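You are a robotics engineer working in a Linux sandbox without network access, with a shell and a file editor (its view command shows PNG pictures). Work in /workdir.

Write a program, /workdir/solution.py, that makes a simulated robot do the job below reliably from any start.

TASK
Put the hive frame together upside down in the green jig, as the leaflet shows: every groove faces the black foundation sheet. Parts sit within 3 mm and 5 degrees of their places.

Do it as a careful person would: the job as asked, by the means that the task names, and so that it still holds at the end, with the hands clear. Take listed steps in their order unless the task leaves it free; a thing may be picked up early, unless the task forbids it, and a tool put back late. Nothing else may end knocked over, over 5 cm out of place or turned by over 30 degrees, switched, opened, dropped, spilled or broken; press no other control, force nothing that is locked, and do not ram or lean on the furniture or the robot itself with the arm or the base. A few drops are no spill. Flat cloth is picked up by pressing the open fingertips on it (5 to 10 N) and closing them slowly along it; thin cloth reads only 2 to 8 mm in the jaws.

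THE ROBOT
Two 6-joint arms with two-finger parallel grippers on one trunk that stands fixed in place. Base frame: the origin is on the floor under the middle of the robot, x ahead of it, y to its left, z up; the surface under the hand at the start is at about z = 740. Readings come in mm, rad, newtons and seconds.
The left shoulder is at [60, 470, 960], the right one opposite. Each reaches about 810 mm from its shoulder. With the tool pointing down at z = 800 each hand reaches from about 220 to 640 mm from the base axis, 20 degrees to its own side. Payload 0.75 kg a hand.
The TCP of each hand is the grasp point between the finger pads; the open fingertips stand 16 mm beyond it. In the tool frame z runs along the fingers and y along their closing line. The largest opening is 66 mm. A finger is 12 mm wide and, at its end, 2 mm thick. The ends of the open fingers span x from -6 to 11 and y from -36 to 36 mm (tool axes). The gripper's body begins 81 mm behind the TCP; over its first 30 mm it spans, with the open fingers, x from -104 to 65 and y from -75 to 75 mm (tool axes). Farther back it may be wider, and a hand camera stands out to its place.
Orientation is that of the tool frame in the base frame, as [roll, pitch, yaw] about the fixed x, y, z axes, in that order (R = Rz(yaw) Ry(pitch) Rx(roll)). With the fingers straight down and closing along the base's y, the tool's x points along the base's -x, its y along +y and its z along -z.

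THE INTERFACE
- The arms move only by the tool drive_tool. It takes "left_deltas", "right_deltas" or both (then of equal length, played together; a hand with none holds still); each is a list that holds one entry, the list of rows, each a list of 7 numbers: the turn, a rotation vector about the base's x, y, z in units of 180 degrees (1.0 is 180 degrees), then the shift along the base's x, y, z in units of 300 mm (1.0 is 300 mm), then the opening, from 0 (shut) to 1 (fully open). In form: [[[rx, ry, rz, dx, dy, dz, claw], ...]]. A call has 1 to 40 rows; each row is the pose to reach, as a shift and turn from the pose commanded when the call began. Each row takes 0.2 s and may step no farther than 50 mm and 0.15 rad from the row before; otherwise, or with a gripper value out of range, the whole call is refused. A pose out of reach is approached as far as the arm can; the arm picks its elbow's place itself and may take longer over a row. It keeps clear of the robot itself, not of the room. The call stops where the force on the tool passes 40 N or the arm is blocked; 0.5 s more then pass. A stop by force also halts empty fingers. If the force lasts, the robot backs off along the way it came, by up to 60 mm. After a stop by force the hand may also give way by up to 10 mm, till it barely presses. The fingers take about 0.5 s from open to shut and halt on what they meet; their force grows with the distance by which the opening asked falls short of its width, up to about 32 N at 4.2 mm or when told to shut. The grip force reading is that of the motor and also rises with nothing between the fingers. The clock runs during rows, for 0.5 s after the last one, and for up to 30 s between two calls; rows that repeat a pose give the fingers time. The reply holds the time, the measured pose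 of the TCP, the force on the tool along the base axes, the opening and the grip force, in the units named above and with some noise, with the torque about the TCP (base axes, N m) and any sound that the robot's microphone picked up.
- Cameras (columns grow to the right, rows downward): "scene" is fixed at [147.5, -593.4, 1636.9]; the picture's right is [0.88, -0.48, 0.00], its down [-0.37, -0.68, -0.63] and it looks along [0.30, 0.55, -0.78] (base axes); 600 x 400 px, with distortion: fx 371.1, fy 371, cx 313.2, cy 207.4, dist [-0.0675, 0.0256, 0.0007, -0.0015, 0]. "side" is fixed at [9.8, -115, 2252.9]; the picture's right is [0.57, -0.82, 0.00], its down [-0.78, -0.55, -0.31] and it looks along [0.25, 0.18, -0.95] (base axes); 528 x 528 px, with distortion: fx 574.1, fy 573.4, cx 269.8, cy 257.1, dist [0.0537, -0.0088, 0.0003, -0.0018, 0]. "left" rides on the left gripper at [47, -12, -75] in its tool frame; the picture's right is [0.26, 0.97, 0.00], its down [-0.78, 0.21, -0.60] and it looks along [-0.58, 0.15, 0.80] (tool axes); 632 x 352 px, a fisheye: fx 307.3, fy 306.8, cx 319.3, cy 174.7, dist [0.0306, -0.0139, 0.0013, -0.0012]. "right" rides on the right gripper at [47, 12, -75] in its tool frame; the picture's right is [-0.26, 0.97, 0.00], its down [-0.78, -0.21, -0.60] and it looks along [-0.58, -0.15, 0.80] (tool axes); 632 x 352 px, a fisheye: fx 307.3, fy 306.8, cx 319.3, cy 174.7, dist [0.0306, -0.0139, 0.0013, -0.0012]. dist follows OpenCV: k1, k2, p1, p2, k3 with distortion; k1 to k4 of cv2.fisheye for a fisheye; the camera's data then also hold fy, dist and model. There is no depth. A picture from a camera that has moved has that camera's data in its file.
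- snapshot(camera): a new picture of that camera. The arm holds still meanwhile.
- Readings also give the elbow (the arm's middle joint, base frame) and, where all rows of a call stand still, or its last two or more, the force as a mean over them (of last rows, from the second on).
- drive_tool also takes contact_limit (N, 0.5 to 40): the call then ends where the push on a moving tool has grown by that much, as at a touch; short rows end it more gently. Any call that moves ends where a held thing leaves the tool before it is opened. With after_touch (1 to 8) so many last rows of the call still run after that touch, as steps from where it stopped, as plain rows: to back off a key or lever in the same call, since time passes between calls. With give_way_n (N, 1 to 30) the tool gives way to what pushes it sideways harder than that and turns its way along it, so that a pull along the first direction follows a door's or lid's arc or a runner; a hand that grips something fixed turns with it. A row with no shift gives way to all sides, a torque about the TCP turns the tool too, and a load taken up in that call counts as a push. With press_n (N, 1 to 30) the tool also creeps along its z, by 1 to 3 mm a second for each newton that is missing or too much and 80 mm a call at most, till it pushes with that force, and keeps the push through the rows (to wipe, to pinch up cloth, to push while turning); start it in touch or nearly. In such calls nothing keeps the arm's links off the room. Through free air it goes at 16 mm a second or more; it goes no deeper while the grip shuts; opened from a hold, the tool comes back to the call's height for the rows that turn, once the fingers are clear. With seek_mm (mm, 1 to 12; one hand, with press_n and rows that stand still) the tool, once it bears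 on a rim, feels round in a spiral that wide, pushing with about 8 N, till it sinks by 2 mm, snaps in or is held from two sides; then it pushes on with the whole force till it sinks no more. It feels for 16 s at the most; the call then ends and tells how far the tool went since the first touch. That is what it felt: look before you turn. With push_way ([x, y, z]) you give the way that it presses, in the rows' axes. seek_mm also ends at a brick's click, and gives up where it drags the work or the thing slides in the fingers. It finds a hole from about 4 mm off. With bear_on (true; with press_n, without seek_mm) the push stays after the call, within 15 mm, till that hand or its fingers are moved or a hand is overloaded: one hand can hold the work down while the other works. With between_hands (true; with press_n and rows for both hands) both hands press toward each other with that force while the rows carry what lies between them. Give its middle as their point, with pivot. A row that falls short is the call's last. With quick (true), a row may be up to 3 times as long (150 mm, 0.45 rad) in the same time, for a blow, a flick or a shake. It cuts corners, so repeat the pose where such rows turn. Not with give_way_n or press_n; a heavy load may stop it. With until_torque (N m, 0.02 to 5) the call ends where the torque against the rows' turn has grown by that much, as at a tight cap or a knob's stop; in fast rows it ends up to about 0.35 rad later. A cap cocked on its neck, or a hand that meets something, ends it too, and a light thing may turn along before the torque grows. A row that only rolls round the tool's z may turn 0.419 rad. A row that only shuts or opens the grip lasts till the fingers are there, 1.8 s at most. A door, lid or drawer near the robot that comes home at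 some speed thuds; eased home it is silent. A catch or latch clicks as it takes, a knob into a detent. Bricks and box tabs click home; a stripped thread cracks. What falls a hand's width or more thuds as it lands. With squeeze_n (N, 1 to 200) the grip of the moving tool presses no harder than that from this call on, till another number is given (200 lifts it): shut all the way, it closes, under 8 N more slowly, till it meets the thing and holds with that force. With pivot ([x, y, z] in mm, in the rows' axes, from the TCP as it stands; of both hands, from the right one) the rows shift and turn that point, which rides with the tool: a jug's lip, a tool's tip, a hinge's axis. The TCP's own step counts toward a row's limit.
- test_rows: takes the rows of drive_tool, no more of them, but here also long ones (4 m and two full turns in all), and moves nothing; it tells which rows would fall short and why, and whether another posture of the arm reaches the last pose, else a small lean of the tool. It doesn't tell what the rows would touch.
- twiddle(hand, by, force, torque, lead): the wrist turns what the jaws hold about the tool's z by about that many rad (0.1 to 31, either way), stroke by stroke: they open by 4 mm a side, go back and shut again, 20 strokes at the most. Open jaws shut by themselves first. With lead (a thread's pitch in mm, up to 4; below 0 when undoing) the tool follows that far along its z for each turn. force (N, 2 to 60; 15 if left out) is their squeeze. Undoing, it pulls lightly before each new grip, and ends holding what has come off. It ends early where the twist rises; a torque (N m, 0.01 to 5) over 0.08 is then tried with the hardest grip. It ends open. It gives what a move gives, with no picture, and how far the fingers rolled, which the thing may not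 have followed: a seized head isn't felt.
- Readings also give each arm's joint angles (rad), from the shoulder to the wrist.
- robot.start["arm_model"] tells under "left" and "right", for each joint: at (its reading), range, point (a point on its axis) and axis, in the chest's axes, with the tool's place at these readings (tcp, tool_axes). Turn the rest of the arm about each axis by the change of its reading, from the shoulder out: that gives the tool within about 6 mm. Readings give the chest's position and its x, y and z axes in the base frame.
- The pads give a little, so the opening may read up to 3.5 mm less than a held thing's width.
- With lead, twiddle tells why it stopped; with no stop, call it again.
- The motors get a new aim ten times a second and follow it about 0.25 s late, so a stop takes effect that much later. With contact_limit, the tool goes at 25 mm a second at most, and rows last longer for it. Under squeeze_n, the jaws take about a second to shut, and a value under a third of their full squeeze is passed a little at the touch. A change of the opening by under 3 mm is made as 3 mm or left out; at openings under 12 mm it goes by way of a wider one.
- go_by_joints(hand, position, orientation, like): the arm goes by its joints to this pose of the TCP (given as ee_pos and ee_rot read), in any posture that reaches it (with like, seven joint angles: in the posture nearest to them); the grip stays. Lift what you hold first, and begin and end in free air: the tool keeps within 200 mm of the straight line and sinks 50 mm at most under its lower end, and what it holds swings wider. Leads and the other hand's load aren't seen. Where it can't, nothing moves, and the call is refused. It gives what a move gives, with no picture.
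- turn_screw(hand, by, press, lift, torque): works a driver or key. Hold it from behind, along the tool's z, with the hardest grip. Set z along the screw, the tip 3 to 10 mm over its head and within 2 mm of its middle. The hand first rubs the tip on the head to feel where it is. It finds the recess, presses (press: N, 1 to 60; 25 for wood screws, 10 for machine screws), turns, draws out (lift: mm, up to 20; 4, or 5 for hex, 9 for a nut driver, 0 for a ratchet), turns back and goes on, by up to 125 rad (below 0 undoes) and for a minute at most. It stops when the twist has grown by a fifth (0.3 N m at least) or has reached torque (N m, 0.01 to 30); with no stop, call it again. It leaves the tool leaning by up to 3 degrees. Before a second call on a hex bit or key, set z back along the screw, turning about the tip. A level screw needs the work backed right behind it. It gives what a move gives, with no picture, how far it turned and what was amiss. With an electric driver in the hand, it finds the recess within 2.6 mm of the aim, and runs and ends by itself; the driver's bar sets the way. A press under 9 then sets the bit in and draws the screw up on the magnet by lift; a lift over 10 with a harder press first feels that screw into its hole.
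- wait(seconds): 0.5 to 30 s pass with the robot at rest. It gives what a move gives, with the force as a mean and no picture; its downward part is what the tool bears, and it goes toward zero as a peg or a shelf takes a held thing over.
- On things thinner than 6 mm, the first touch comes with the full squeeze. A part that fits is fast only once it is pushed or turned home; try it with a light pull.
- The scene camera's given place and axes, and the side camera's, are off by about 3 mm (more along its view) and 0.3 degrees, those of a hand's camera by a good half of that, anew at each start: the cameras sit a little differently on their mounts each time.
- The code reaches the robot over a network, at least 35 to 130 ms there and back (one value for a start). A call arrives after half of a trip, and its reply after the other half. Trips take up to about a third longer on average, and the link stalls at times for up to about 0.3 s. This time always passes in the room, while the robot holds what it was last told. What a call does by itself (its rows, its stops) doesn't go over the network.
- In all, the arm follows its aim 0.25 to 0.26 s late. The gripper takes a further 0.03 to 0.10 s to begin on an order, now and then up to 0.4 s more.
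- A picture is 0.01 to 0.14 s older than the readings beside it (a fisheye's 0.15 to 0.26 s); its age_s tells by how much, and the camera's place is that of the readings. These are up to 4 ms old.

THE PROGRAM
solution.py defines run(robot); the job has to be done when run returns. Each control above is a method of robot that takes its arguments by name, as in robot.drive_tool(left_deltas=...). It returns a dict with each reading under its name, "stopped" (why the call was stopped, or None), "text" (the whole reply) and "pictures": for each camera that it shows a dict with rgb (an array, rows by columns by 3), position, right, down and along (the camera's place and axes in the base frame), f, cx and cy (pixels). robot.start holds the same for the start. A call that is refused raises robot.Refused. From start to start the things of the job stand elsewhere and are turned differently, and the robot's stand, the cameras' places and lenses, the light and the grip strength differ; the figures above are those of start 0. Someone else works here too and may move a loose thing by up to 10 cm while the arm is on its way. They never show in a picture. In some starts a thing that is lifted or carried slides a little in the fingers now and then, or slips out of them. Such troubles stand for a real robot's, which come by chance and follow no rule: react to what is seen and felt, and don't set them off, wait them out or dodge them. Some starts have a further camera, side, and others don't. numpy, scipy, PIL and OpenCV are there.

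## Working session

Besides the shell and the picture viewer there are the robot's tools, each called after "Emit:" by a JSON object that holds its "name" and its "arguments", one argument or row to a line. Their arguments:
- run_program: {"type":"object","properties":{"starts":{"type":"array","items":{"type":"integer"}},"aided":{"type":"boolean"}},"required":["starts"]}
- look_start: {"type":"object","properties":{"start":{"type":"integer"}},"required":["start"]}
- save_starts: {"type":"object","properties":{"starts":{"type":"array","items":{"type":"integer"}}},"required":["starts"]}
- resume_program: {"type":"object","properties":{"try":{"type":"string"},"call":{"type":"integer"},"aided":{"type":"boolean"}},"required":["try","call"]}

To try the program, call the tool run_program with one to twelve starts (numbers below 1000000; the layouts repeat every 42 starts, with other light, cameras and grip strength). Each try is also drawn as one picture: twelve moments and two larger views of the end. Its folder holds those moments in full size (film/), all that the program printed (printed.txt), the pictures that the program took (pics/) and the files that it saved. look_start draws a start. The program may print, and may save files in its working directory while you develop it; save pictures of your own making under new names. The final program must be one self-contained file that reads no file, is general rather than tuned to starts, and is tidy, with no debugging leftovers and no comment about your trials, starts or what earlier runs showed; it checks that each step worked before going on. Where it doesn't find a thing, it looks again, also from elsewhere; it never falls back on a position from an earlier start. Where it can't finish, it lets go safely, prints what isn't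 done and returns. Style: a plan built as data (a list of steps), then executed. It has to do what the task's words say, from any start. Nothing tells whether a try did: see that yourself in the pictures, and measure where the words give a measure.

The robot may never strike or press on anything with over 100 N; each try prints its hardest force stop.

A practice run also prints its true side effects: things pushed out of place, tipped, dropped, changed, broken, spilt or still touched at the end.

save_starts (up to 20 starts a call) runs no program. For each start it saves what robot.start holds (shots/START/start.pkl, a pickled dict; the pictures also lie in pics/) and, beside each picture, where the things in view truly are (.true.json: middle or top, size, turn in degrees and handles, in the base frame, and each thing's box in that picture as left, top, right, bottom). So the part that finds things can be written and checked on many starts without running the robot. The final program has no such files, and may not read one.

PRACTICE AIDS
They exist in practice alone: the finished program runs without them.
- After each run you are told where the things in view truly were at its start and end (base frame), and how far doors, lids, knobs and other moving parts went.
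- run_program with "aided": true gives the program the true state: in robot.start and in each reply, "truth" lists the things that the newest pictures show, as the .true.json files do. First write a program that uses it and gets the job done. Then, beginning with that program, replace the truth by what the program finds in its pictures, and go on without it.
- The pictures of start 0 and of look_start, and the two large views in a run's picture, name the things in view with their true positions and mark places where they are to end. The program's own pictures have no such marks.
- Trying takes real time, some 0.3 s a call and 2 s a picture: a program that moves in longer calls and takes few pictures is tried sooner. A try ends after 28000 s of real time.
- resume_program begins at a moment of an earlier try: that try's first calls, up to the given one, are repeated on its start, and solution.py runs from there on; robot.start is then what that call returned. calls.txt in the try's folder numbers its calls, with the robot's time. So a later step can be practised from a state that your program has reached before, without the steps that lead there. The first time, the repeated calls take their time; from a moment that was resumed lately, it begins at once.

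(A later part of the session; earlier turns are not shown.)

```bash
cd /workdir; cat src/a_geometry.py src/b_shapes.py
```

```text
"""Put a hive frame together upside down in its jig.

Models of the jig and the parts are fitted to the edges in the hand cameras' pictures. One Kalman filter keeps the
places of all things together with the errors of both arms. Grasps, hand-overs, views and paths are searched for
in that model, and the free hand watches each part go in. Lengths are in mm, angles in rad.
"""
import itertools
from collections import namedtuple

import cv2
import numpy as np
from scipy.sparse.csgraph import dijkstra
from scipy.spatial import ConvexHull
from scipy.spatial.transform import Rotation

TABLE_Z = 740.0
UP = np.array([0.0, 0.0, 1.0])
X, Y, Z = range(3)


class Setback(Exception):
    """A move did not work out; the step starts afresh from what the cameras show."""


# ---------------------------------------------------------------------------------------------------------------------
# Poses: 4 x 4 matrices, singly or in stacks. A twist is a rotation vector followed by a shift.

def norm(v):
    return np.linalg.norm(v, axis=-1)


def unit(v):
    return v / (norm(v)[..., None] + 1e-12)


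def about(axis, angle):
    i, j = (axis + 1) % 3, (axis + 2) % 3
    R = np.zeros(np.shape(angle) + (3, 3))
    R[..., axis, axis] = 1
    R[..., i, i] = R[..., j, j] = np.cos(angle)
    R[..., j, i] = np.sin(angle)
    R[..., i, j] = -np.sin(angle)
    return R


def pose(p=(0, 0, 0), R=np.eye(3)):
    T = np.zeros(np.broadcast_shapes(np.shape(p)[:-1], np.shape(R)[:-2]) + (4, 4))
    T[..., :3, :3], T[..., :3, 3], T[..., 3, 3] = R, p, 1
    return T


def lift(height):
    return pose(np.multiply.outer(height, UP))


def inv(T):
    R = np.swapaxes(T[..., :3, :3], -1, -2)
    return pose(-(R @ T[..., :3, 3:])[..., 0], R)


def apply(T, points):
    return np.asarray(points, float) @ np.swapaxes(T[..., :3, :3], -1, -2) + T[..., None, :3, 3]


def twist(x):
    return pose(x[..., 3:], Rotation.from_rotvec(np.array(x[..., :3])).as_matrix())


def untwist(T):
    return np.concatenate([Rotation.from_matrix(T[..., :3, :3]).as_rotvec(), T[..., :3, 3]], -1)


def adjoint(T):
    R = T[:3, :3]
    return np.block([[R, np.zeros((3, 3))], [np.cross(T[:3, 3], R.T).T, R]])


def frame_along(z, x):
    """Axes whose z runs along the given z and whose x leans toward the given x."""
    z = unit(np.asarray(z, float))
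    y = unit(np.cross(z, x))
    return np.stack([np.cross(y, z), y, np.broadcast_to(z, y.shape)], -1)


def spread(turn, shift, at=np.eye(4)):
    """Covariance of a body's twist, from deviations along the axes of a frame given in the body."""
    A = adjoint(at)
    return A @ np.diag(np.r_[np.ones(3) * turn, np.ones(3) * shift] ** 2) @ A.T


def point_jacobian(points):
    """How points of a body move with its twist."""
    turn = np.cross(np.eye(3), points[:, None]).transpose(0, 2, 1)
    return np.concatenate([turn, np.broadcast_to(np.eye(3), turn.shape)], -1)


# ---------------------------------------------------------------------------------------------------------------------
# The arms

HANDS = ("left", "right")
OTHER = {"left": "right", "right": "left"}
SIGN = {"left": -1, "right": 1}
UPPER_ARM, FOREARM, HAND_LENGTH, FULL_OPENING = np.array([59.5, 0, 300]), 300.0, 199.7, 66.0
STRAIGHT_ELBOW = np.arctan2(UPPER_ARM[X], UPPER_ARM[Z])
JOINT_LOW = np.array([-1.0, -1.2, STRAIGHT_ELBOW + 0.24, -2.9, 0.2, -2.9])
JOINT_HIGH = np.array([2.2, 1.17, 2.7, 2.9, 1.95, 2.9])


def shoulder(hand):
    return np.array([60.0, -470.0 * SIGN[hand], 960.0])


def forward(hand, q):
    """The tool's pose at the joint angles q."""
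    s = SIGN[hand]
    upper = about(Z, s * q[..., 0]) @ about(Y, q[..., 1])
    fore = upper @ about(Y, q[..., 2])
    R = fore @ about(Z, s * q[..., 3]) @ about(Y, q[..., 4]) @ about(Z, s * q[..., 5])
    return pose(shoulder(hand) + upper @ UPPER_ARM + fore[..., Z] * FOREARM + R[..., Z] * HAND_LENGTH, R)


def inverse(hand, T):
    """The joint angles, elbow up and wrist bent forward, that come nearest to the tool pose T."""
    s, upper = SIGN[hand], norm(UPPER_ARM)
    wrist = T[..., :3, 3] - HAND_LENGTH * T[..., :3, Z] - shoulder(hand)
    bend = np.arccos(np.clip((norm(wrist) ** 2 - upper ** 2 - FOREARM ** 2) / (2 * upper * FOREARM), -1, 1))
    swing = np.arctan2(wrist[..., Y], wrist[..., X])
    lean = (np.arctan2(norm(wrist[..., :2]), wrist[..., Z]) - STRAIGHT_ELBOW
            - np.arctan2(FOREARM * np.sin(bend), upper + FOREARM * np.cos(bend)))
    M = about(Y, -(lean + bend + STRAIGHT_ELBOW)) @ about(Z, -swing) @ T[..., :3, :3]
    return np.stack([s * swing, lean, bend + STRAIGHT_ELBOW, s * np.arctan2(M[..., 1, 2], M[..., 0, 2]),
                     np.arccos(np.clip(M[..., 2, 2], -1, 1)), s * np.arctan2(M[..., 2, 1], -M[..., 2, 0])], -1)


def strain(q):
    """A cost for postures near the joints' limits, infinite beyond them."""
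    room = np.minimum(q - JOINT_LOW, JOINT_HIGH - q)
    cost = (np.clip(1 - room / [0.3, 0.15, 0.55, 0.3, 0.35, 0.3], 0, 1) ** 2 * [1, 1, 1.5, 1, 1, 1]).sum(-1)
    return np.where(room.min(-1) > 0, cost, np.inf)


def jacobian(hand, q):
    return untwist(inv(forward(hand, q)) @ forward(hand, q + 1e-5 * np.eye(6))).T * 1e5


def gravity_lever(hand, q):
    """The lever of the hand's weight on each joint, in forearm lengths."""
    heights = (forward(hand, q[..., None, :] + 1e-4 * np.eye(7, 6)) @ [0, 0, -100, 1])[..., Z]
    return (heights[..., 6:] - heights[..., :6]) * 1e4 / FOREARM


# ---------------------------------------------------------------------------------------------------------------------
# Balls (x, y, z, radius) stand in for the arms when clearances and lines of sight are worked out.

BODY_BALLS = np.array(
    [(0, y, -89, 19) for y in (-60, -40, 40, 60)] + [(x, y, -90, 20) for x in (-21, 21) for y in (-25, 0, 25)]
    + [(50, y, -82, 18) for y in (-12, 12)] + [(-50, 0, -110, 18), (0, 0, -125, 36), (0, 0, -160, 44)]
    + [(x, y, z, 22) for x, z in ((-92, -106), (-98, -122), (-78, -120)) for y in (-6, 6)], float)


def finger_balls(opening):
    balls = []
    for z in (15, 10, 4, -3, -11, -20, -30, -41, -52, -64):
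        taper = min(1.0, (17 - z) / 60)
        r = 1.5 + 10 * taper
        across = np.linspace(-3 - 21 * taper + r, 9 + 19 * taper - r, 3)
        balls += [(x, side * (opening / 2 + r), z, r) for x in across for side in (1, -1)]
    return np.array(balls)


def gripper_balls(opening):
    return np.vstack([finger_balls(opening), BODY_BALLS])


def moved(T, balls):
    centres = apply(T, balls[:, :3])
    return np.concatenate([centres, np.broadcast_to(balls[:, 3:], centres.shape[:-1] + (1,))], -1)


def arm_balls(hand, q, on_tool):
    """The given balls on the tool, and those of the arm's links, at the joint angles q."""
    T = forward(hand, q)
    wrist = T[..., :3, 3] - HAND_LENGTH * T[..., :3, Z]
    elbow = shoulder(hand) + about(Z, SIGN[hand] * q[..., 0]) @ about(Y, q[..., 1]) @ UPPER_ARM
    centres = np.stack([wrist + (elbow - wrist) * t for t in np.linspace(0, 1, 6)]
                       + [elbow + (shoulder(hand) - elbow) * t for t in (0.2, 0.4)], -2)
    links = np.concatenate([centres, np.full(centres.shape[:-1] + (1,), 52.0)], -1)
    return np.concatenate([moved(T, on_tool), links], -2)


def box_distance(points, boxes):
    beyond = np.maximum(boxes[..., 0, :] - points, points - boxes[..., 1, :])
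    return norm(np.maximum(beyond, 0)) + np.minimum(beyond.max(-1), 0)


def gaps(balls, solids):
    """Each ball's distance from a list of (pose, boxes), up to 40 mm."""
    gap = np.full(balls.shape[:-1], 40.0)
    for T, boxes in solids:
        local, r = (balls[..., :3] - T[:3, 3]) @ T[:3, :3], balls[..., 3]
        near = box_distance(local, np.array([boxes[:, 0].min(0), boxes[:, 1].max(0)])) - r < gap
        gap[near] = np.minimum(gap[near], box_distance(local[near][:, None], boxes).min(1) - r[near])
    return gap


def ball_gaps(balls, others):
    """Each ball's distance from the nearest of the others."""
    a, b = balls[..., :3], np.swapaxes(others[..., :3], -1, -2)
    square = (a * a).sum(-1)[..., None] + (b * b).sum(-2)[..., None, :] - 2 * a @ b
    return (np.sqrt(np.maximum(square, 0)) - others[..., None, :, 3]).min(-1) - balls[..., 3]


def behind_balls(points, balls, margin=2.5):
    """Which points are hidden by the balls from an eye at the origin."""
    centres = balls[..., :3]
    along = unit(points) @ np.swapaxes(centres, -1, -2)
    inside = ((balls[..., 3] + margin) ** 2 - (centres * centres).sum(-1))[..., None, :] + along ** 2
    return ((inside > 0) & (along > 0) & (along - np.sqrt(np.maximum(inside, 0)) < norm(points)[..., None])).any(-1)


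def behind_boxes(eyes, points, solids, spare=22.0):
    """Which points are hidden from which eyes by boxes that lie farther than `spare` in front of the point."""
    hidden = np.zeros((len(eyes), len(points)), bool)
    for T, boxes in solids:
        origin = apply(inv(T), eyes)[:, None]
        way = apply(inv(T), points) - origin + 1e-9
        for low, high in boxes:
            a, b = (low - origin) / way, (high - origin) / way
            enter, leave = np.minimum(a, b).max(-1), np.maximum(a, b).min(-1)
            hidden |= (enter < leave) & (leave > 0) & (enter < 1 - spare / norm(way))
    return hidden


# ---------------------------------------------------------------------------------------------------------------------
# The things, each a union of convex pieces

GREEN, BROWN, PALE, DARK = range(4)


class Shape:
    """A solid with points along its edges, for fitting to pictures, and boxes, for clearances."""

    def __init__(self, pieces, one_box=False, spacing=2.5):
        self.colours = np.array([colour for colour, _ in pieces])
        boxes = np.array([[corners.min(0), corners.max(0)] for _, corners in pieces])
        self.low, self.high = boxes[:, 0].min(0), boxes[:, 1].max(0)
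        self.middle = (self.low + self.high) / 2
        self.boxes = np.array([[self.low, self.high]]) if one_box else boxes
        faces, points, tangents = [], [], []
        for _, corners in pieces:
            planes = ConvexHull(corners).equations
            planes = planes[np.unique(np.round(planes, 4) + 0.0, axis=0, return_index=True)[1]]
            faces.append(planes)
            on = np.abs(corners @ planes[:, :3].T + planes[:, 3]) < 1e-4
            for i, j in itertools.combinations(range(len(corners)), 2):
                if (on[i] & on[j]).sum() >= 2:
                    edge = corners[j] - corners[i]
                    count = max(1, round(norm(edge) / spacing))
                    points += [corners[i] + edge * (k + 0.5) / count for k in range(count)]
                    tangents += [unit(edge)] * count
        most = max(map(len, faces))
        self.planes = np.array([np.vstack([planes] + [planes[:1]] * (most - len(planes))) for planes in faces])
        self.points, self.tangents = self._true_edges(np.array(points), np.array(tangents))

    def _true_edges(self, points, tangents):
        """Leave out the seams where pieces meet in a flat face or inside the solid."""
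        angles = (np.arange(36) + 0.37) * np.pi / 18
        circle = 0.12 * np.stack([np.cos(angles), np.sin(angles)])
        ring = points[:, None] + (frame_along(tangents, [0.31, 0.57, 0.76])[..., :2] @ circle).transpose(0, 2, 1)
        filled = np.zeros(ring.shape[:2], bool)
        for planes in self.planes:
            filled |= (ring @ planes[:, :3].T + planes[:, 3]).max(-1) < 0
        keep = np.flatnonzero((filled.sum(1) < 36) & (np.abs(filled.sum(1) - 18) > 1))
        keep = keep[np.sort(np.unique(np.round(points[keep] * 2) + 0.0, axis=0, return_index=True)[1])]
        return points[keep], tangents[keep]

    def cast(self, origins, rays):
        """The distance along each ray to the solid, and the colour and normal of the face that it meets."""
        depth, colour, normal = np.full(len(rays), np.inf), np.full(len(rays), -1), np.zeros((len(rays), 3))
        origins, rays = np.broadcast_to(origins, rays.shape), rays + 1e-9
        a, b = (self.low - origins) / rays, (self.high - origins) / rays
        near = np.flatnonzero(np.maximum(a, b).min(1) > np.maximum(np.minimum(a, b).max(1), 0))
        planes, shape = self.planes.reshape(-1, 4), (len(near),) + self.planes.shape[:2]
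        slope = (rays[near] @ planes[:, :3].T).reshape(shape)
        cross = -(origins[near] @ planes[:, :3].T + planes[:, 3]).reshape(shape) / slope
        entries = np.where(slope < 0, cross, -np.inf)
        enter = entries.max(2)
        enter[(enter > np.where(slope < 0, np.inf, cross).min(2)) | (enter < 0)] = np.inf
        row, piece = np.arange(len(near)), enter.argmin(1)
        depth[near], colour[near] = enter[row, piece], self.colours[piece]
        normal[near] = self.planes[piece, entries[row, piece].argmax(1), :3]
        return depth, colour, normal

    def grid(self, spacing):
        axes = [np.linspace(a, b, int(np.ceil((b - a) / spacing)) + 1) for a, b in zip(self.low, self.high)]
        return np.array(list(itertools.product(*axes)))


def cast(scene, rays, origins=np.zeros((1, 3))):
    """The first of a list of (shape, pose) that each ray meets: distance, colour, normal and its index."""
    depth, normal = np.full(len(rays), np.inf), np.zeros((len(rays), 3))
    colour, index = np.full(len(rays), -1), np.full(len(rays), -1)
    for k, (shape, T) in enumerate(scene):
        d, c, n = shape.cast(apply(inv(T), origins), rays @ T[:3, :3])
        first = d < depth
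        depth[first], colour[first], normal[first], index[first] = d[first], c[first], n[first] @ T[:3, :3].T, k
    return depth, colour, normal, index


def box(xs, ys, zs):
    return np.array(list(itertools.product(xs, ys, zs)), float)


def prism(xz, ys):
    return np.array([(x, y, z) for x, z in xz for y in ys], float)


def mirrored(corners, *axes):
    copies = [corners]
    for axis in axes:
        copies += [c * (1 - 2 * np.eye(3)[axis]) for c in copies]
    return copies


def painted(colour, pieces):
    return [(colour, corners) for corners in pieces]


PLATE_HEIGHT, POST_HEIGHT, SLOT_X = 12.0, 55.5, 97.8
LUG_HEIGHT, NOTCH_Z, END_HEIGHT, SHEET_Z = 9.5, 149.5, 159.0, 10.0


def jig_shape():
    """Origin in the middle of the plate's top, x along it."""
    pieces = [(GREEN, box((-150, 150), (-50, 50), (-PLATE_HEIGHT, 0)))]
    for back, front, tip in ((80.25, 92.25, 89.4), (115.3, 103.4, 106.2)):
        post = np.vstack([box((back, front), (14.6, 27.8), (0,)), box((back, tip), (16.1, 27.8), (POST_HEIGHT,)),
                          [(front, 14.6, 48.9), (front, 27.8, 48.9), (back, 14.6, 48.9)]])
        pieces += painted(BROWN, mirrored(post, X, Y))
    return Shape(pieces + painted(BROWN, mirrored(box((123.4, 132.8), (-14.5, 14.5), (0, 15.7)), X)))


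def top_bar_shape():
    """Lying as in the jig, the groove on top."""
    pieces = [box((-92.5, 92.5), (-13.5, 13.5), (0, SHEET_Z))]
    pieces += mirrored(box((-92.5, 92.5), (2.6, 13.5), (SHEET_Z, 18.7)), Y)
    pieces += mirrored(box((92.5, 103.4), (-10.6, 10.6), (0, LUG_HEIGHT)), X)
    pieces += mirrored(box((103.4, 120.65), (-13.5, 13.5), (0, LUG_HEIGHT)), X)
    return Shape(painted(PALE, pieces), one_box=True)


def bottom_bar_shape():
    """Lying as in the jig, the groove underneath."""
    pieces = [box((-92.2, 92.2), (-12.6, 12.6), (4.7, 9.5))] + mirrored(box((-92.2, 92.2), (2.8, 12.6), (0, 4.7)), Y)
    pieces += mirrored(box((92.2, 103.1), (-9.4, 9.4), (4.7, 9.5)), X)
    pieces += mirrored(box((92.2, 103.1), (2.8, 9.4), (0, 4.7)), X, Y)
    return Shape(painted(PALE, pieces), one_box=True)


def end_bar_shape():
    """Standing on its fork, x across its width, the groove on the -y face."""
    faces = (-4.8, 4.8)
    outlines = [[(13.2, 0), (17.5, 0), (17.5, LUG_HEIGHT), (11.3, LUG_HEIGHT), (11.3, 3.5)],
                [(2.1, LUG_HEIGHT), (17.5, LUG_HEIGHT), (17.5, 58.3), (14.2, 66), (2.1, 66)],
                [(2.1, 66), (14.2, 66), (14.2, NOTCH_Z), (5.4, NOTCH_Z), (2.1, 143.3)],
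                [(9.9, NOTCH_Z), (14.2, NOTCH_Z), (14.2, END_HEIGHT), (11.6, END_HEIGHT), (9.9, 155.5)]]
    pieces = [half for outline in outlines for half in mirrored(prism(outline, faces), X)]
    return Shape(painted(PALE, pieces + [box((-5.4, 5.4), (-1.7, 4.8), (LUG_HEIGHT, NOTCH_Z))]), one_box=True)


def sheet_shape():
    """Standing on a long edge, along x."""
    half = [(91.6, 0), (95.5, 3.9), (95.5, 137.1), (91.6, 141)]
    return Shape([(DARK, prism(half + [(-x, z) for x, z in half], (-1.5, 1.5)))])


def rest_shape():
    rails = mirrored(box((67.5, 76), (-48.6, 48.6), (8.7, 20)), X)
    return Shape(painted(BROWN, [box((-90, 90), (-55, 55), (0, 8.7))] + rails))


def rack_shape():
    pieces = [box((-100, 100), (-60, 60), (0, 10))]
    for side in (1, -1):
        pieces += mirrored(box((35, 65), (-30 + side * 5.2, -30 + side * 8.6), (10, 40)), X)
        pieces += mirrored(box((51.2, 62.2), (35 + side * 3, 35 + side * 9), (10, 41)), X)
    return Shape(painted(BROWN, pieces))


def leaflet_shape():
    """The leaning panel, from its foot up along z."""
    shape = Shape([(PALE, box((-210, 210), (0, 4), (0, 304)))], spacing=8)
    shape.boxes = shape.boxes + [(-10, -6, 0), (10, 100, 10)]
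    return shape


SHAPES = {"jig": jig_shape(), "leaflet": leaflet_shape(), "rest": rest_shape(), "rack": rack_shape(),
          "top bar": top_bar_shape(), "bottom bar": bottom_bar_shape(), "sheet": sheet_shape()}
END_BARS = ("end bar A", "end bar B")
SHAPES.update(dict.fromkeys(END_BARS, end_bar_shape()))

# Things that are looked for together, each with its pose over the table in the group's frame.
GROUPS = {
    "jig": {"jig": lift(PLATE_HEIGHT)},
    "leaflet": {"leaflet": pose(R=about(X, -0.51))},
    "rest": {"rest": pose(), "top bar": pose((0, -30, 20)), "bottom bar": pose((0, 30, 20))},
    "rack": {"rack": pose(), "end bar A": pose((-50, -30, 10)), "end bar B": pose((50, -30, 10)),
             "sheet": pose((0, 35, 10))},
}

# The table, the robot's stand and the neighbouring work place; then the room that unseen things may take up.
FURNITURE = (np.eye(4), np.array([[(-2000, -2000, 0), (2000, 2000, TABLE_Z)], [(-900, -900, 0), (195, 900, 840)],
                                  [(0, -2000, 0), (2000, -585, 860)]], float))
UNSEEN = (np.eye(4), np.array([[(290, -700, 0), (2000, 600, 915)], [(640, -700, 0), (2000, 600, 1010)]], float))


def half_turn(shape, axis):
    return pose(shape.middle) @ pose(R=about(axis, np.pi)) @ pose(-shape.middle)


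FINGER_ROOM = 15.0
Grasps = namedtuple("Grasps", "tool width cost")
Kind = namedtuple("Kind", "grasps symmetries tips gates drops groove")
Groove = namedtuple("Groove", "along facing half_length")


def pick_out(rows, which):
    return type(rows)(*(column[which] for column in rows))


def grasp_set(shape, pinches, weight):
    """Tool poses on a part from (closing axis, width, contact points). Shallow and lopsided grips cost more."""
    sets = []
    for axis, width, contacts in pinches:
        sides = frame_along(np.eye(3)[axis], np.eye(3)[(axis + 1) % 3]) @ about(Z, np.arange(36) * np.pi / 18)
        turns = np.concatenate([sides @ about(X, np.pi / 2), sides @ about(X, -np.pi / 2)])
        opened = gripper_balls(width + FINGER_ROOM)
        for contact, (short, cost) in itertools.product(contacts, ((2, 0), (8, 0.15), (13, 0.8))):
            T = pose(contact, turns) @ lift(-short)
            gap = gaps(moved(T, opened), [(np.eye(4), shape.boxes)])
            T = T[(gap.min(1) > 2) & (gap[:, -len(BODY_BALLS):].min(1) > 10)]
            cost += weight * (norm(contact - shape.middle) / 60) ** 2
            sets.append((T, np.full(len(T), width), np.full(len(T), cost)))
    return Grasps(*map(np.concatenate, zip(*sets)))


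def part_kind(name, pinches, weight, symmetry_axes, **rest):
    symmetries = [np.eye(4)] + [half_turn(SHAPES[name], axis) for axis in symmetry_axes]
    return Kind(grasp_set(SHAPES[name], pinches, weight), symmetries, **rest)


# tips: the points that go in first. gates: heights over the seat at which the part is lined up. drops: heights at
# which it may be let go to slide home, where the fingers can't follow it.
KINDS = {
    "top bar": part_kind(
        "top bar", [(Y, 27.0, [(x, 0, 12) for x in range(-75, 76, 15)]),
                    (Z, 18.7, [(x, 0, 9.4) for x in range(-60, 61, 30)])], 0.8, [Z],
        tips=np.array([(-105, 0, 0), (105, 0, 0.0)]), gates=(POST_HEIGHT + 6,), drops=(0, 6, 12, 18, 26),
        groove=Groove(X, UP, 80)),
    "bottom bar": part_kind(
        "bottom bar", [(Y, 25.2, [(x, 0, 5) for x in range(-75, 76, 15)]),
                       (Z, 9.5, [(x, 0, 4.8) for x in range(-60, 61, 30)])], 0.5, [Z],
        tips=np.array([(-98, 0, 0), (98, 0, 0.0)]), gates=(14,), drops=(0,), groove=Groove(X, -UP, 80)),
    "sheet": part_kind(
        "sheet", [(Y, 3.0, [(x, 0, z) for x in (-82, -66, -45, -22, 0, 22, 45, 66, 82) for z in (13, 128)]
                   + [(x, 0, z) for x in (-82, 82) for z in (30, 50, 70.5, 91, 111)])], 0.4, [X, Y, Z],
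        tips=np.array([(-94, 0, 0), (94, 0, 0.0)]), gates=(END_HEIGHT - SHEET_Z + 3,), drops=(0, 12, 24, 36, 50),
        groove=None),
}
KINDS.update(dict.fromkeys(END_BARS, part_kind(
    END_BARS[0], [(Y, 9.6, [(0, 0, z) for z in range(26, 140, 16)]),
                  (X, 28.4, [(0, 0, z) for z in range(80, 141, 20)])], 0.15, [],
    tips=np.array([(-12, 0, 0), (12, 0, 0.0)]), gates=(POST_HEIGHT + 6, 15), drops=(0,),
    groove=Groove(Z, np.array([0, -1.0, 0]), 55))))
```

```bash
cd /workdir; cat src/c_vision.py src/d_belief.py
```

```text
# ---------------------------------------------------------------------------------------------------------------------
# Pictures

def sigmoid(x):
    return 1 / (1 + np.exp(-np.clip(x, -30, 30)))


def sample(image, uv):
    """The image's values at the pixel positions uv."""
    flat = uv.reshape(len(uv), -1, 2).astype(np.float32)
    values = cv2.remap(image, flat[..., 0], flat[..., 1], cv2.INTER_LINEAR, borderMode=cv2.BORDER_REPLICATE)
    return values.reshape(uv.shape[:-1] + image.shape[2:])


class Lens:
    def __init__(self, data):
        self.size = np.array(data["rgb"].shape[1::-1])
        self.focal, self.centre = np.array([data["f"], data["fy"]]), np.array([data["cx"], data["cy"]])
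        self.k, self.fisheye = np.array(data["dist"], float), data["model"] == "fisheye"

    def project(self, points):
        k = self.k
        if self.fisheye:
            r = norm(points[..., :2]) + 1e-9
            angle = np.minimum(np.arctan2(r, points[..., Z]), 1.5)
            flat = points[..., :2] * (angle * np.polyval(np.r_[k[3::-1], 1], angle ** 2) / r)[..., None]
        else:
            x, y = (np.clip(points[..., i] / np.maximum(points[..., Z], 1e-3), -1.5, 1.5) for i in (X, Y))
            r2 = x * x + y * y
            gain = 1 + r2 * (k[0] + r2 * (k[1] + r2 * k[4]))
            flat = np.stack([x * gain + 2 * k[2] * x * y + k[3] * (r2 + 2 * x * x),
                             y * gain + k[2] * (r2 + 2 * y * y) + 2 * k[3] * x * y], -1)
        return flat * self.focal + self.centre

    def rays(self, uv):
        flat = (uv - self.centre) / self.focal
        if self.fisheye:
            angle = r = norm(flat) + 1e-9
            for _ in range(5):
                angle = r / np.polyval(np.r_[self.k[3::-1], 1], angle ** 2)
            return np.concatenate([flat * (np.sin(angle) / r)[..., None], np.cos(angle)[..., None]], -1)
        rays = np.concatenate([flat, np.ones(flat.shape[:-1] + (1,))], -1)
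        for _ in range(8):
            rays[..., :2] += (uv - self.project(rays)) / self.focal
        return unit(rays)

    def shows(self, uv, border=4):
        return ((uv > border) & (uv < self.size - 1 - border)).all(-1)

    def pixels(self, step):
        return np.stack(np.meshgrid(*(np.arange(step // 2, n, step) for n in self.size)), -1)


def camera_pose(data):
    U, _, V = np.linalg.svd(np.array([data["right"], data["down"], data["along"]]).T)
    return pose(data["position"], U @ V)


class Picture:
    """An image with a map for each colour, judged against the grey of the table."""

    def __init__(self, data, camera, balls, grey=None):
        self.lens, self.balls = Lens(data), balls
        self.smooth = cv2.GaussianBlur(data["rgb"].astype(np.float32), (0, 0), 0.65)
        red, green, blue = np.moveaxis(np.log(self.smooth + 6), -1, 0)
        tones = np.stack([red - green, green - blue, green], -1)
        self.grey = self._table_grey(tones, camera, grey)
        redder, yellower, lighter = np.moveaxis(tones - self.grey, -1, 0)
        green = sigmoid((-redder - 0.17) / 0.04) * sigmoid((yellower - 0.1) / 0.05)
        brown = sigmoid((redder - 0.21) / 0.04) * sigmoid((yellower - 0.2) / 0.05) * sigmoid((lighter + 1.25) / 0.1)
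        rest = (1 - green) * (1 - brown)
        pale = rest * np.maximum(sigmoid((yellower - 0.13) / 0.03) * sigmoid((lighter + 0.5) / 0.1),
                                 sigmoid((lighter - 0.42) / 0.05))
        self.maps = np.stack([green, brown, pale, rest * sigmoid((-lighter - 0.62) / 0.1)], -1).astype(np.float32)

    def _table_grey(self, tones, camera, before):
        """The commonest dull tone among the pixels that look at the table."""
        uv = self.lens.pixels(5).reshape(-1, 2)
        rays = self.lens.rays(uv)
        down = rays @ camera[:3, :3].T
        depth = (TABLE_Z - camera[Z, 3]) / np.minimum(down[:, Z], -1e-3)
        x, y, _ = (camera[:3, 3] + down * depth[:, None]).T
        uv = uv[(x > 220) & (x < 700) & (np.abs(y) < 520) & ~behind_balls(rays * depth[:, None], self.balls, 6)]
        colours = self.smooth[uv[:, 1], uv[:, 0]]
        tones = tones[uv[:, 1], uv[:, 0]][(colours.min(1) > 45) & (colours.max(1) < 235)]
        grey = np.array([0.04, 0.04, 4.8]) if before is None else before
        for radius in (0.2, 0.15, 0.1, 0.08, 0.06) if before is None else (0.06, 0.05):
            like = (norm(tones[:, :2] - grey[:2]) < radius) & ((before is None) | (np.abs(tones[:, 2] - grey[2]) < 0.4))
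            if like.sum() > 150:
                grey = np.median(tones[like], 0)
        return grey

    def sees(self, points, scene=()):
        """Which points, given in the camera's frame, are in plain view."""
        seen = self.lens.shows(self.lens.project(points)) & (points[:, Z] > 5)
        seen[seen] = ~behind_balls(points[seen], self.balls)
        seen[seen] = cast(scene, unit(points[seen]))[0] > norm(points[seen]) - 0.4
        return seen


# ---------------------------------------------------------------------------------------------------------------------
# Fitting a shape to a picture. Poses are those of the thing in the camera's frame.

Outline = namedtuple("Outline", "points outward colour crease length")
Fit = namedtuple("Fit", "pose information pull noise seen matched filled")
PALE_BLOOM = 0.3


def outline(picture, shape, T, others):
    """The shape's edges in view, each with its outward direction in the picture and the colour on its inner side."""
    lens, scene = picture.lens, [(shape, T)] + others
    seen = picture.sees(apply(T, shape.points), scene)
    points = shape.points[seen]
    uv = lens.project(apply(T, points))
    along = lens.project(apply(T, points + shape.tangents[seen])) - uv
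    outward = unit(along)[:, ::-1] * [1, -1]
    (_, colour_a, normal_a, thing_a), (_, colour_b, normal_b, thing_b) = (
        cast(scene, lens.rays(uv + side * outward)) for side in (-1.2, 1.2))
    outward[thing_a != 0] *= -1
    crease = colour_a == colour_b
    keep = ((thing_a == 0) | (thing_b == 0)) & (norm(along) > 0.15) & ~(crease & ((normal_a * normal_b).sum(1) > 0.9))
    return Outline(*(a[keep] for a in (points, outward, np.where(thing_a == 0, colour_a, colour_b), crease, norm(along))))


def pixel_jacobian(lens, T, points):
    """How the pixels of a thing's points move with its twist."""
    seen = apply(T, points)
    by_point = np.stack([lens.project(seen + 0.01 * axis) - lens.project(seen) for axis in T[:3, :3].T], -1) * 100
    return by_point @ point_jacobian(points)


def rough_fit(picture, edges, T, covariance, rng):
    """The likely pose whose outline best has the thing's colour inside and not outside, by sampling."""
    some = rng.permutation(np.flatnonzero(~edges.crease))[:160]
    points, outward, colour = edges.points[some], edges.outward[some], edges.colour[some]
    values, axes = np.linalg.eigh(covariance)
    root = axes * np.sqrt(np.maximum(values, 0))
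    to_pixels = pixel_jacobian(picture.lens, T, points) @ root
    mean, scatter = np.zeros(6), np.eye(6) * 1.4
    for _ in range(7):
        width = np.sqrt(((to_pixels @ scatter) ** 2).sum((1, 2)).mean())
        if width < 1.5:
            break
        blur = float(np.clip(0.3 * width, 1, 8))
        maps = cv2.GaussianBlur(picture.maps, (0, 0), blur)
        tries = mean + np.vstack([np.zeros(6), rng.normal(size=(500, 6)) @ scatter.T])
        uv = picture.lens.project(apply(T @ twist(tries @ root.T), points))
        contrast = sample(maps, uv - (1.5 + blur) * outward) - sample(maps, uv + (1.5 + blur) * outward)
        score = (contrast[:, np.arange(len(some)), colour] * picture.lens.shows(uv)).mean(1)
        best = tries[np.argsort((tries ** 2).sum(1) / 2 - 60 * score)[:24]]
        mean = best[:8].mean(0)
        scatter = np.linalg.cholesky(1.3 * np.cov(best.T) + 0.04 * scatter @ scatter.T)
    return T @ twist(root @ mean)


def find_edges(picture, edges, uv, reach):
    """For each edge point: the offset to the picture's edge, the trust in it, and whether its colour lies inside."""
    steps = np.arange(-reach - 3, reach + 3.01, 0.5)
    line = uv[:, None] + steps[:, None] * edges.outward[:, None]
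    beside = edges.outward[:, None, ::-1] * [1, -1]
    profile = sum(sample(picture.smooth, line + k * beside) for k in (-1, 0, 1)) / 3
    slope = np.pad(norm(profile[:, 2:] - profile[:, :-2]), ((0, 0), (1, 1)))
    row = np.arange(len(uv))
    own = sample(picture.maps, line)[row, :, edges.colour]
    inner, outer = (own[:, :-12] + own[:, 2:-10]) / 2, (own[:, 10:-2] + own[:, 12:]) / 2
    likely = np.where(edges.crease[:, None], 0, np.clip(inner - outer, 0, 1))
    if reach <= 3:
        likely = np.maximum(likely, 0.4 * inner)
    here = slope[:, 6:-6]
    peak = (here >= slope[:, 5:-7]) & (here > slope[:, 7:-5]) & (here > 4)
    score = peak * likely * here / (here + 10) * np.exp(-0.5 * (steps[6:-6] / reach) ** 2)
    k = score.argmax(1)
    a, b, c = (slope[row, k + 6 + d] for d in (-2, 0, 2))
    offset = steps[k + 6] + np.clip(0.5 * (a - c) / np.minimum(a - 2 * b + c, -1e-3), -0.5, 0.5)
    trust = np.where(score[row, k] > 0.15, score[row, k], 0)
    return offset, trust, inner[:, 2 * reach]


def fit_shape(picture, shape, guess, covariance, others, rng):
    """Fit the shape near the guessed pose. None if too little of it is in view."""
    T, edges = guess, outline(picture, shape, guess, others)
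    if (~edges.crease).sum() < 12:
        return None
    T = rough_fit(picture, edges, T, covariance, rng)
    prior = np.linalg.inv(covariance + spread(1e-4, 0.02))
    for stage, reach in enumerate((6, 5, 4, 3, 3, 2, 2)):
        if stage in (0, 3):
            edges = outline(picture, shape, T, others)
            if (~edges.crease).sum() < 12:
                return None
        offset, trust, inside = find_edges(picture, edges, picture.lens.project(apply(T, edges.points)), reach)
        bloom = ~edges.crease * 1.0
        offset -= PALE_BLOOM * bloom * (edges.colour == PALE)
        weight = trust / (1 + (4 * offset / reach) ** 2) ** 2 * np.minimum(edges.length, 1) * (2 / reach) ** 2
        J = np.einsum("ni,nij->nj", edges.outward, pixel_jacobian(picture.lens, T, edges.points))
        # All outlines may look a little too wide or too narrow; that common offset is eliminated.
        J = np.column_stack([J, bloom, offset])
        sums = J.T @ (J * weight[:, None])
        sums -= np.outer(sums[6], sums[6]) / (sums[6, 6] + 1 / 0.3 ** 2)
        information, pull = sums[:6, :6], sums[:6, 7]
        step = np.linalg.solve(information + prior, pull - prior @ untwist(inv(guess) @ T))
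        T, pull = T @ twist(step), pull - information @ step
    rim = ~edges.crease
    matched = (trust > 0) & (np.abs(offset) < 1.2)
    centre = edges.points.mean(0)
    sight = centre - inv(T)[:3, 3]
    noise = spread(0.003, 0.1 + norm(sight) * np.array([0.0006, 0.0006, 0.004]),
                   pose(centre, frame_along(sight, [0.31, 0.57, 0.76])))
    return Fit(T, information, pull, noise, np.minimum(edges.length, 1)[rim].sum(), matched[rim].mean(),
               inside[rim].mean())


def is_sound(fit):
    return fit is not None and fit.filled > 0.55 and fit.matched > 0.5


def surprise(fit, guess, covariance):
    """The squared distance, in standard deviations, between a fit and the guess."""
    H = fit.information
    pull = fit.pull - H @ untwist(inv(fit.pose) @ guess)
    return pull @ np.linalg.pinv(H + H @ (covariance + fit.noise) @ H, 1e-12, hermitian=True) @ pull


def groove_evidence(picture, shape, groove, T, others):
    """Above zero if the picture shows the groove on the face where the pose T has it, below if on the other."""
    along = np.eye(3)[groove.along]
    across = np.cross(along, groove.facing)
    for side in (1, -1):
        face = side * groove.facing
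        line = shape.middle + face * (shape.high - shape.middle + 0.1) + np.outer(
            np.linspace(-groove.half_length, groove.half_length, 30), along)
        line, normal, sideways = apply(T, line), T[:3, :3] @ face, T[:3, :3] @ across
        strips = line[:, None] + np.outer([-7, -1.5, 0, 1.5, 7], sideways)
        uv = picture.lens.project(strips)
        seen = picture.sees(strips.reshape(-1, 3), others).reshape(-1, 5).all(1)
        seen &= (unit(line) @ normal < -0.3) & (norm(uv[:, 0] - uv[:, 4]) > 10)
        if seen.sum() >= 6:
            light = np.log(sample(picture.smooth, uv[seen]).mean(-1) + 6)
            contrast = np.median(light[:, [0, 4]].min(1) - light[:, 1:4].min(1))
            return side * float(np.clip(contrast / 0.09 - 1, -1, 1))
    return 0.0


def search_table(views, members, known, count=1, cell=5.0):
    """The places on the table where a group of (shape, pose) best matches the colours in the (picture, camera) views.

    What the known things explain does not count. Gives (score up to 1, pose of the group) for the best places.
    """
    corners = np.vstack([apply(T, shape.grid(1e3)) for shape, T in members])
    low, high = corners.min(0) - 15, corners.max(0) + 15
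    step = max(5.0, np.sqrt((high - low)[:2].prod() / 900))
    above = box(np.arange(low[X], high[X], step), np.arange(low[Y], high[Y], step), (500,))
    depth, colour, _, _ = cast(members, np.tile(-UP, (len(above), 1)), above)
    colours = sorted(set(colour) - {-1})
    marks = [(above[colour == c] - np.outer(depth[colour == c], UP), c, 1.0) for c in colours]
    tall = [(shape, T) for shape, T in members if np.ptp(apply(T, shape.grid(1e3))[:, Z]) > 100]
    marks += [(apply(T, 0.8 * shape.grid(16) + 0.2 * shape.middle), shape.colours[0], 1 / len(tall)) for shape, T in tall]
    level = min(20.0, corners[:, Z].max()) * 0.7
    marks += [(above[colour != c] * [1, 1, 0] + level * UP, c, -1.0) for c in colours]
    xs, ys = np.arange(200, 950, cell), np.arange(-640, 640, cell)
    layers, evidence = {}, []
    for picture, camera in views:
        uv = picture.lens.pixels(4)
        rays = picture.lens.rays(uv.reshape(-1, 2))
        free = ~behind_balls(rays * 2000, picture.balls)
        explained = cast([(shape, inv(camera) @ T) for shape, T in known], rays)[1]
        masks = np.column_stack([free] + [explained != c for c in range(4)]).reshape(uv.shape[:2] + (5,))
        masks = cv2.resize(cv2.erode(masks.astype(np.float32), np.ones((2, 2))), tuple(picture.lens.size))
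        evidence.append((picture.lens, inv(camera), masks[..., 0].copy(), picture.maps * masks[..., 1:]))

    def layer(z):
        if z not in layers:
            points, total, seen_by = box(xs, ys, (TABLE_Z + z,)), 0, 0.3
            for lens, to_camera, free, maps in evidence:
                local = apply(to_camera, points).reshape(len(xs), len(ys), 3)
                uv = lens.project(local)
                seen = (lens.shows(uv) * (local[..., Z] > 5) * sample(free, uv))[..., None]
                total, seen_by = total + seen * sample(maps, uv), seen_by + seen
            layers[z] = (total / seen_by).astype(np.float32)
        return layers[z]

    size = int(norm(np.maximum(-low, high)[:2]) / cell) + 2
    yaws = np.arange(0, 2 * np.pi, np.pi / 36)
    scores = np.zeros((len(yaws), len(xs), len(ys)), np.float32)
    for points, c, weight in marks:
        points = points[np.linspace(0, len(points) - 1, min(len(points), 110)).astype(int)]
        heights = np.where(points[:, Z] < 30, np.round(points[:, Z] / 10) * 10, np.round(points[:, Z] / 20) * 20)
        padded = {z: np.pad(layer(z)[..., c], size) * np.float32(weight / len(points)) for z in set(heights)}
        for score, yaw in zip(scores, yaws):
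            for (i, j), z in zip(np.round((points @ about(Z, yaw).T)[:, :2] / cell).astype(int) + size, heights):
                score += padded[z][i:i + len(xs), j:j + len(ys)]
    found = []
    for _ in range(count):
        k, i, j = np.unravel_index(scores.argmax(), scores.shape)
        found.append((scores[k, i, j] / sum(max(weight, 0) for _, _, weight in marks),
                      pose((xs[i], ys[j], TABLE_Z), about(Z, yaws[k]))))
        scores[:, max(i - 8, 0):i + 9, max(j - 8, 0):j + 9] = -1
    return found


# ---------------------------------------------------------------------------------------------------------------------
# What is known: a Kalman filter over the arms' errors, the cameras' mounts and the things' poses

class Belief:
    """Each frame hangs on a parent (or the room) by a fixed pose and an uncertain twist."""

    WOBBLE = spread(0.003, 0.5)

    def __init__(self, frames):
        names = [(hand, part) for hand in HANDS for part in ("offset", "sag")] + list(HANDS) + list(frames)
        self.slot = {name: slice(6 * k, 6 * k + 6) for k, name in enumerate(names)}
        self.x, self.P = np.zeros(6 * len(names)), np.zeros((6 * len(names),) * 2)
        self.anchor, self.joints = {}, {}
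        for hand in HANDS:
            self.loosen((hand, "offset"), np.diag([0.025, 0.025, 0.03, 0.04, 0.04, 0.04]) ** 2)
            self.loosen((hand, "sag"), np.diag([0, 0.005, 0.008, 0.02, 0.02, 0]) ** 2)
            self.reset(hand, np.eye(4), self.WOBBLE)

    def reset(self, name, T, covariance, parent=None):
        slot = self.slot[name]
        self.anchor[name] = (parent, T)
        self.x[slot] = self.P[slot] = self.P[:, slot] = 0
        self.loosen(name, covariance)

    def loosen(self, name, covariance):
        self.P[self.slot[name], self.slot[name]] += covariance

    def set_joints(self, hand, q):
        """Take new readings; the part of the arm's error that has no model is forgotten as the arm moves."""
        travel = norm(q - self.joints.get(hand, q))
        keep, slot = np.exp(-travel / 0.5), self.slot[hand]
        self.joints[hand] = q
        self.x[slot] *= keep
        self.P[slot] *= keep
        self.P[:, slot] *= keep
        self.loosen(hand, (1 - keep ** 2) * self.WOBBLE)

    def joint_error(self, hand, q):
        return self.x[self.slot[hand, "offset"]] + self.x[self.slot[hand, "sag"]] * gravity_lever(hand, q)

    def true_joints(self, hand):
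        return self.joints[hand] + self.joint_error(hand, self.joints[hand])

    def joints_for(self, hand, T):
        """The true joint angles that put the tool at T."""
        return inverse(hand, T @ inv(twist(self.x[self.slot[hand]])))

    def frame(self, name):
        """A frame's pose, and how its twist depends on the state."""
        T, B = np.eye(4), np.zeros((6, len(self.x)))
        if name is None:
            return T, B
        parent, local = self.anchor[name]
        if name in HANDS:
            q = self.true_joints(name)
            T, J = forward(name, q), jacobian(name, q)
            B[:, self.slot[name, "offset"]], B[:, self.slot[name, "sag"]] = J, J * gravity_lever(name, q)
        else:
            T, B = self.frame(parent)
        local = local @ twist(self.x[self.slot[name]])
        B = adjoint(inv(local)) @ B
        B[:, self.slot[name]] += np.eye(6)
        return T @ local, B

    def pose(self, name):
        return self.frame(name)[0]

    def _between(self, base, name):
        (base_pose, base_B), (T, B) = self.frame(base), self.frame(name)
        T = inv(base_pose) @ T
        return T, B - adjoint(inv(T)) @ base_B

    def relative(self, base, name):
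        """The pose of one frame in another, and the covariance of its twist."""
        T, B = self._between(base, name)
        return T, B @ self.P @ B.T

    def doubt(self, base, name, points):
        """Covariances, along the room's axes, of where points of one frame lie relative to another."""
        J = self.pose(name)[:3, :3] @ point_jacobian(points)
        return J @ self.relative(base, name)[1] @ J.transpose(0, 2, 1)

    def hang(self, name, parent):
        """Let a frame ride on another parent from now on."""
        T, B = self._between(parent, name)
        change = np.eye(len(self.x))
        change[self.slot[name]] = B
        self.P = change @ self.P @ change.T
        self.anchor[name], self.x[self.slot[name]] = (parent, T), 0

    def shift(self, name, change):
        """Move a frame by a known amount, given in its own axes."""
        parent, local = self.anchor[name]
        slot, A = self.slot[name], adjoint(inv(change))
        self.anchor[name] = (parent, local @ twist(self.x[slot]) @ change)
        self.x[slot] = 0
        self.P[slot] = A @ self.P[slot]
        self.P[:, slot] = self.P[:, slot] @ A.T

    def update(self, base, name, measured, information, pull=np.zeros(6), noise=np.zeros((6, 6))):
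        """Take in a measurement of one frame's pose in another."""
        before = self.x.copy()
        for _ in range(3):
            T, B = self._between(base, name)
            miss = untwist(inv(measured) @ T) + B @ (before - self.x)
            gain = self.P @ B.T @ np.linalg.inv(np.eye(6) + information @ (B @ self.P @ B.T + noise))
            self.x = before + gain @ (pull - information @ miss)
        self.P -= gain @ information @ B @ self.P
        self.P = (self.P + self.P.T) / 2
```

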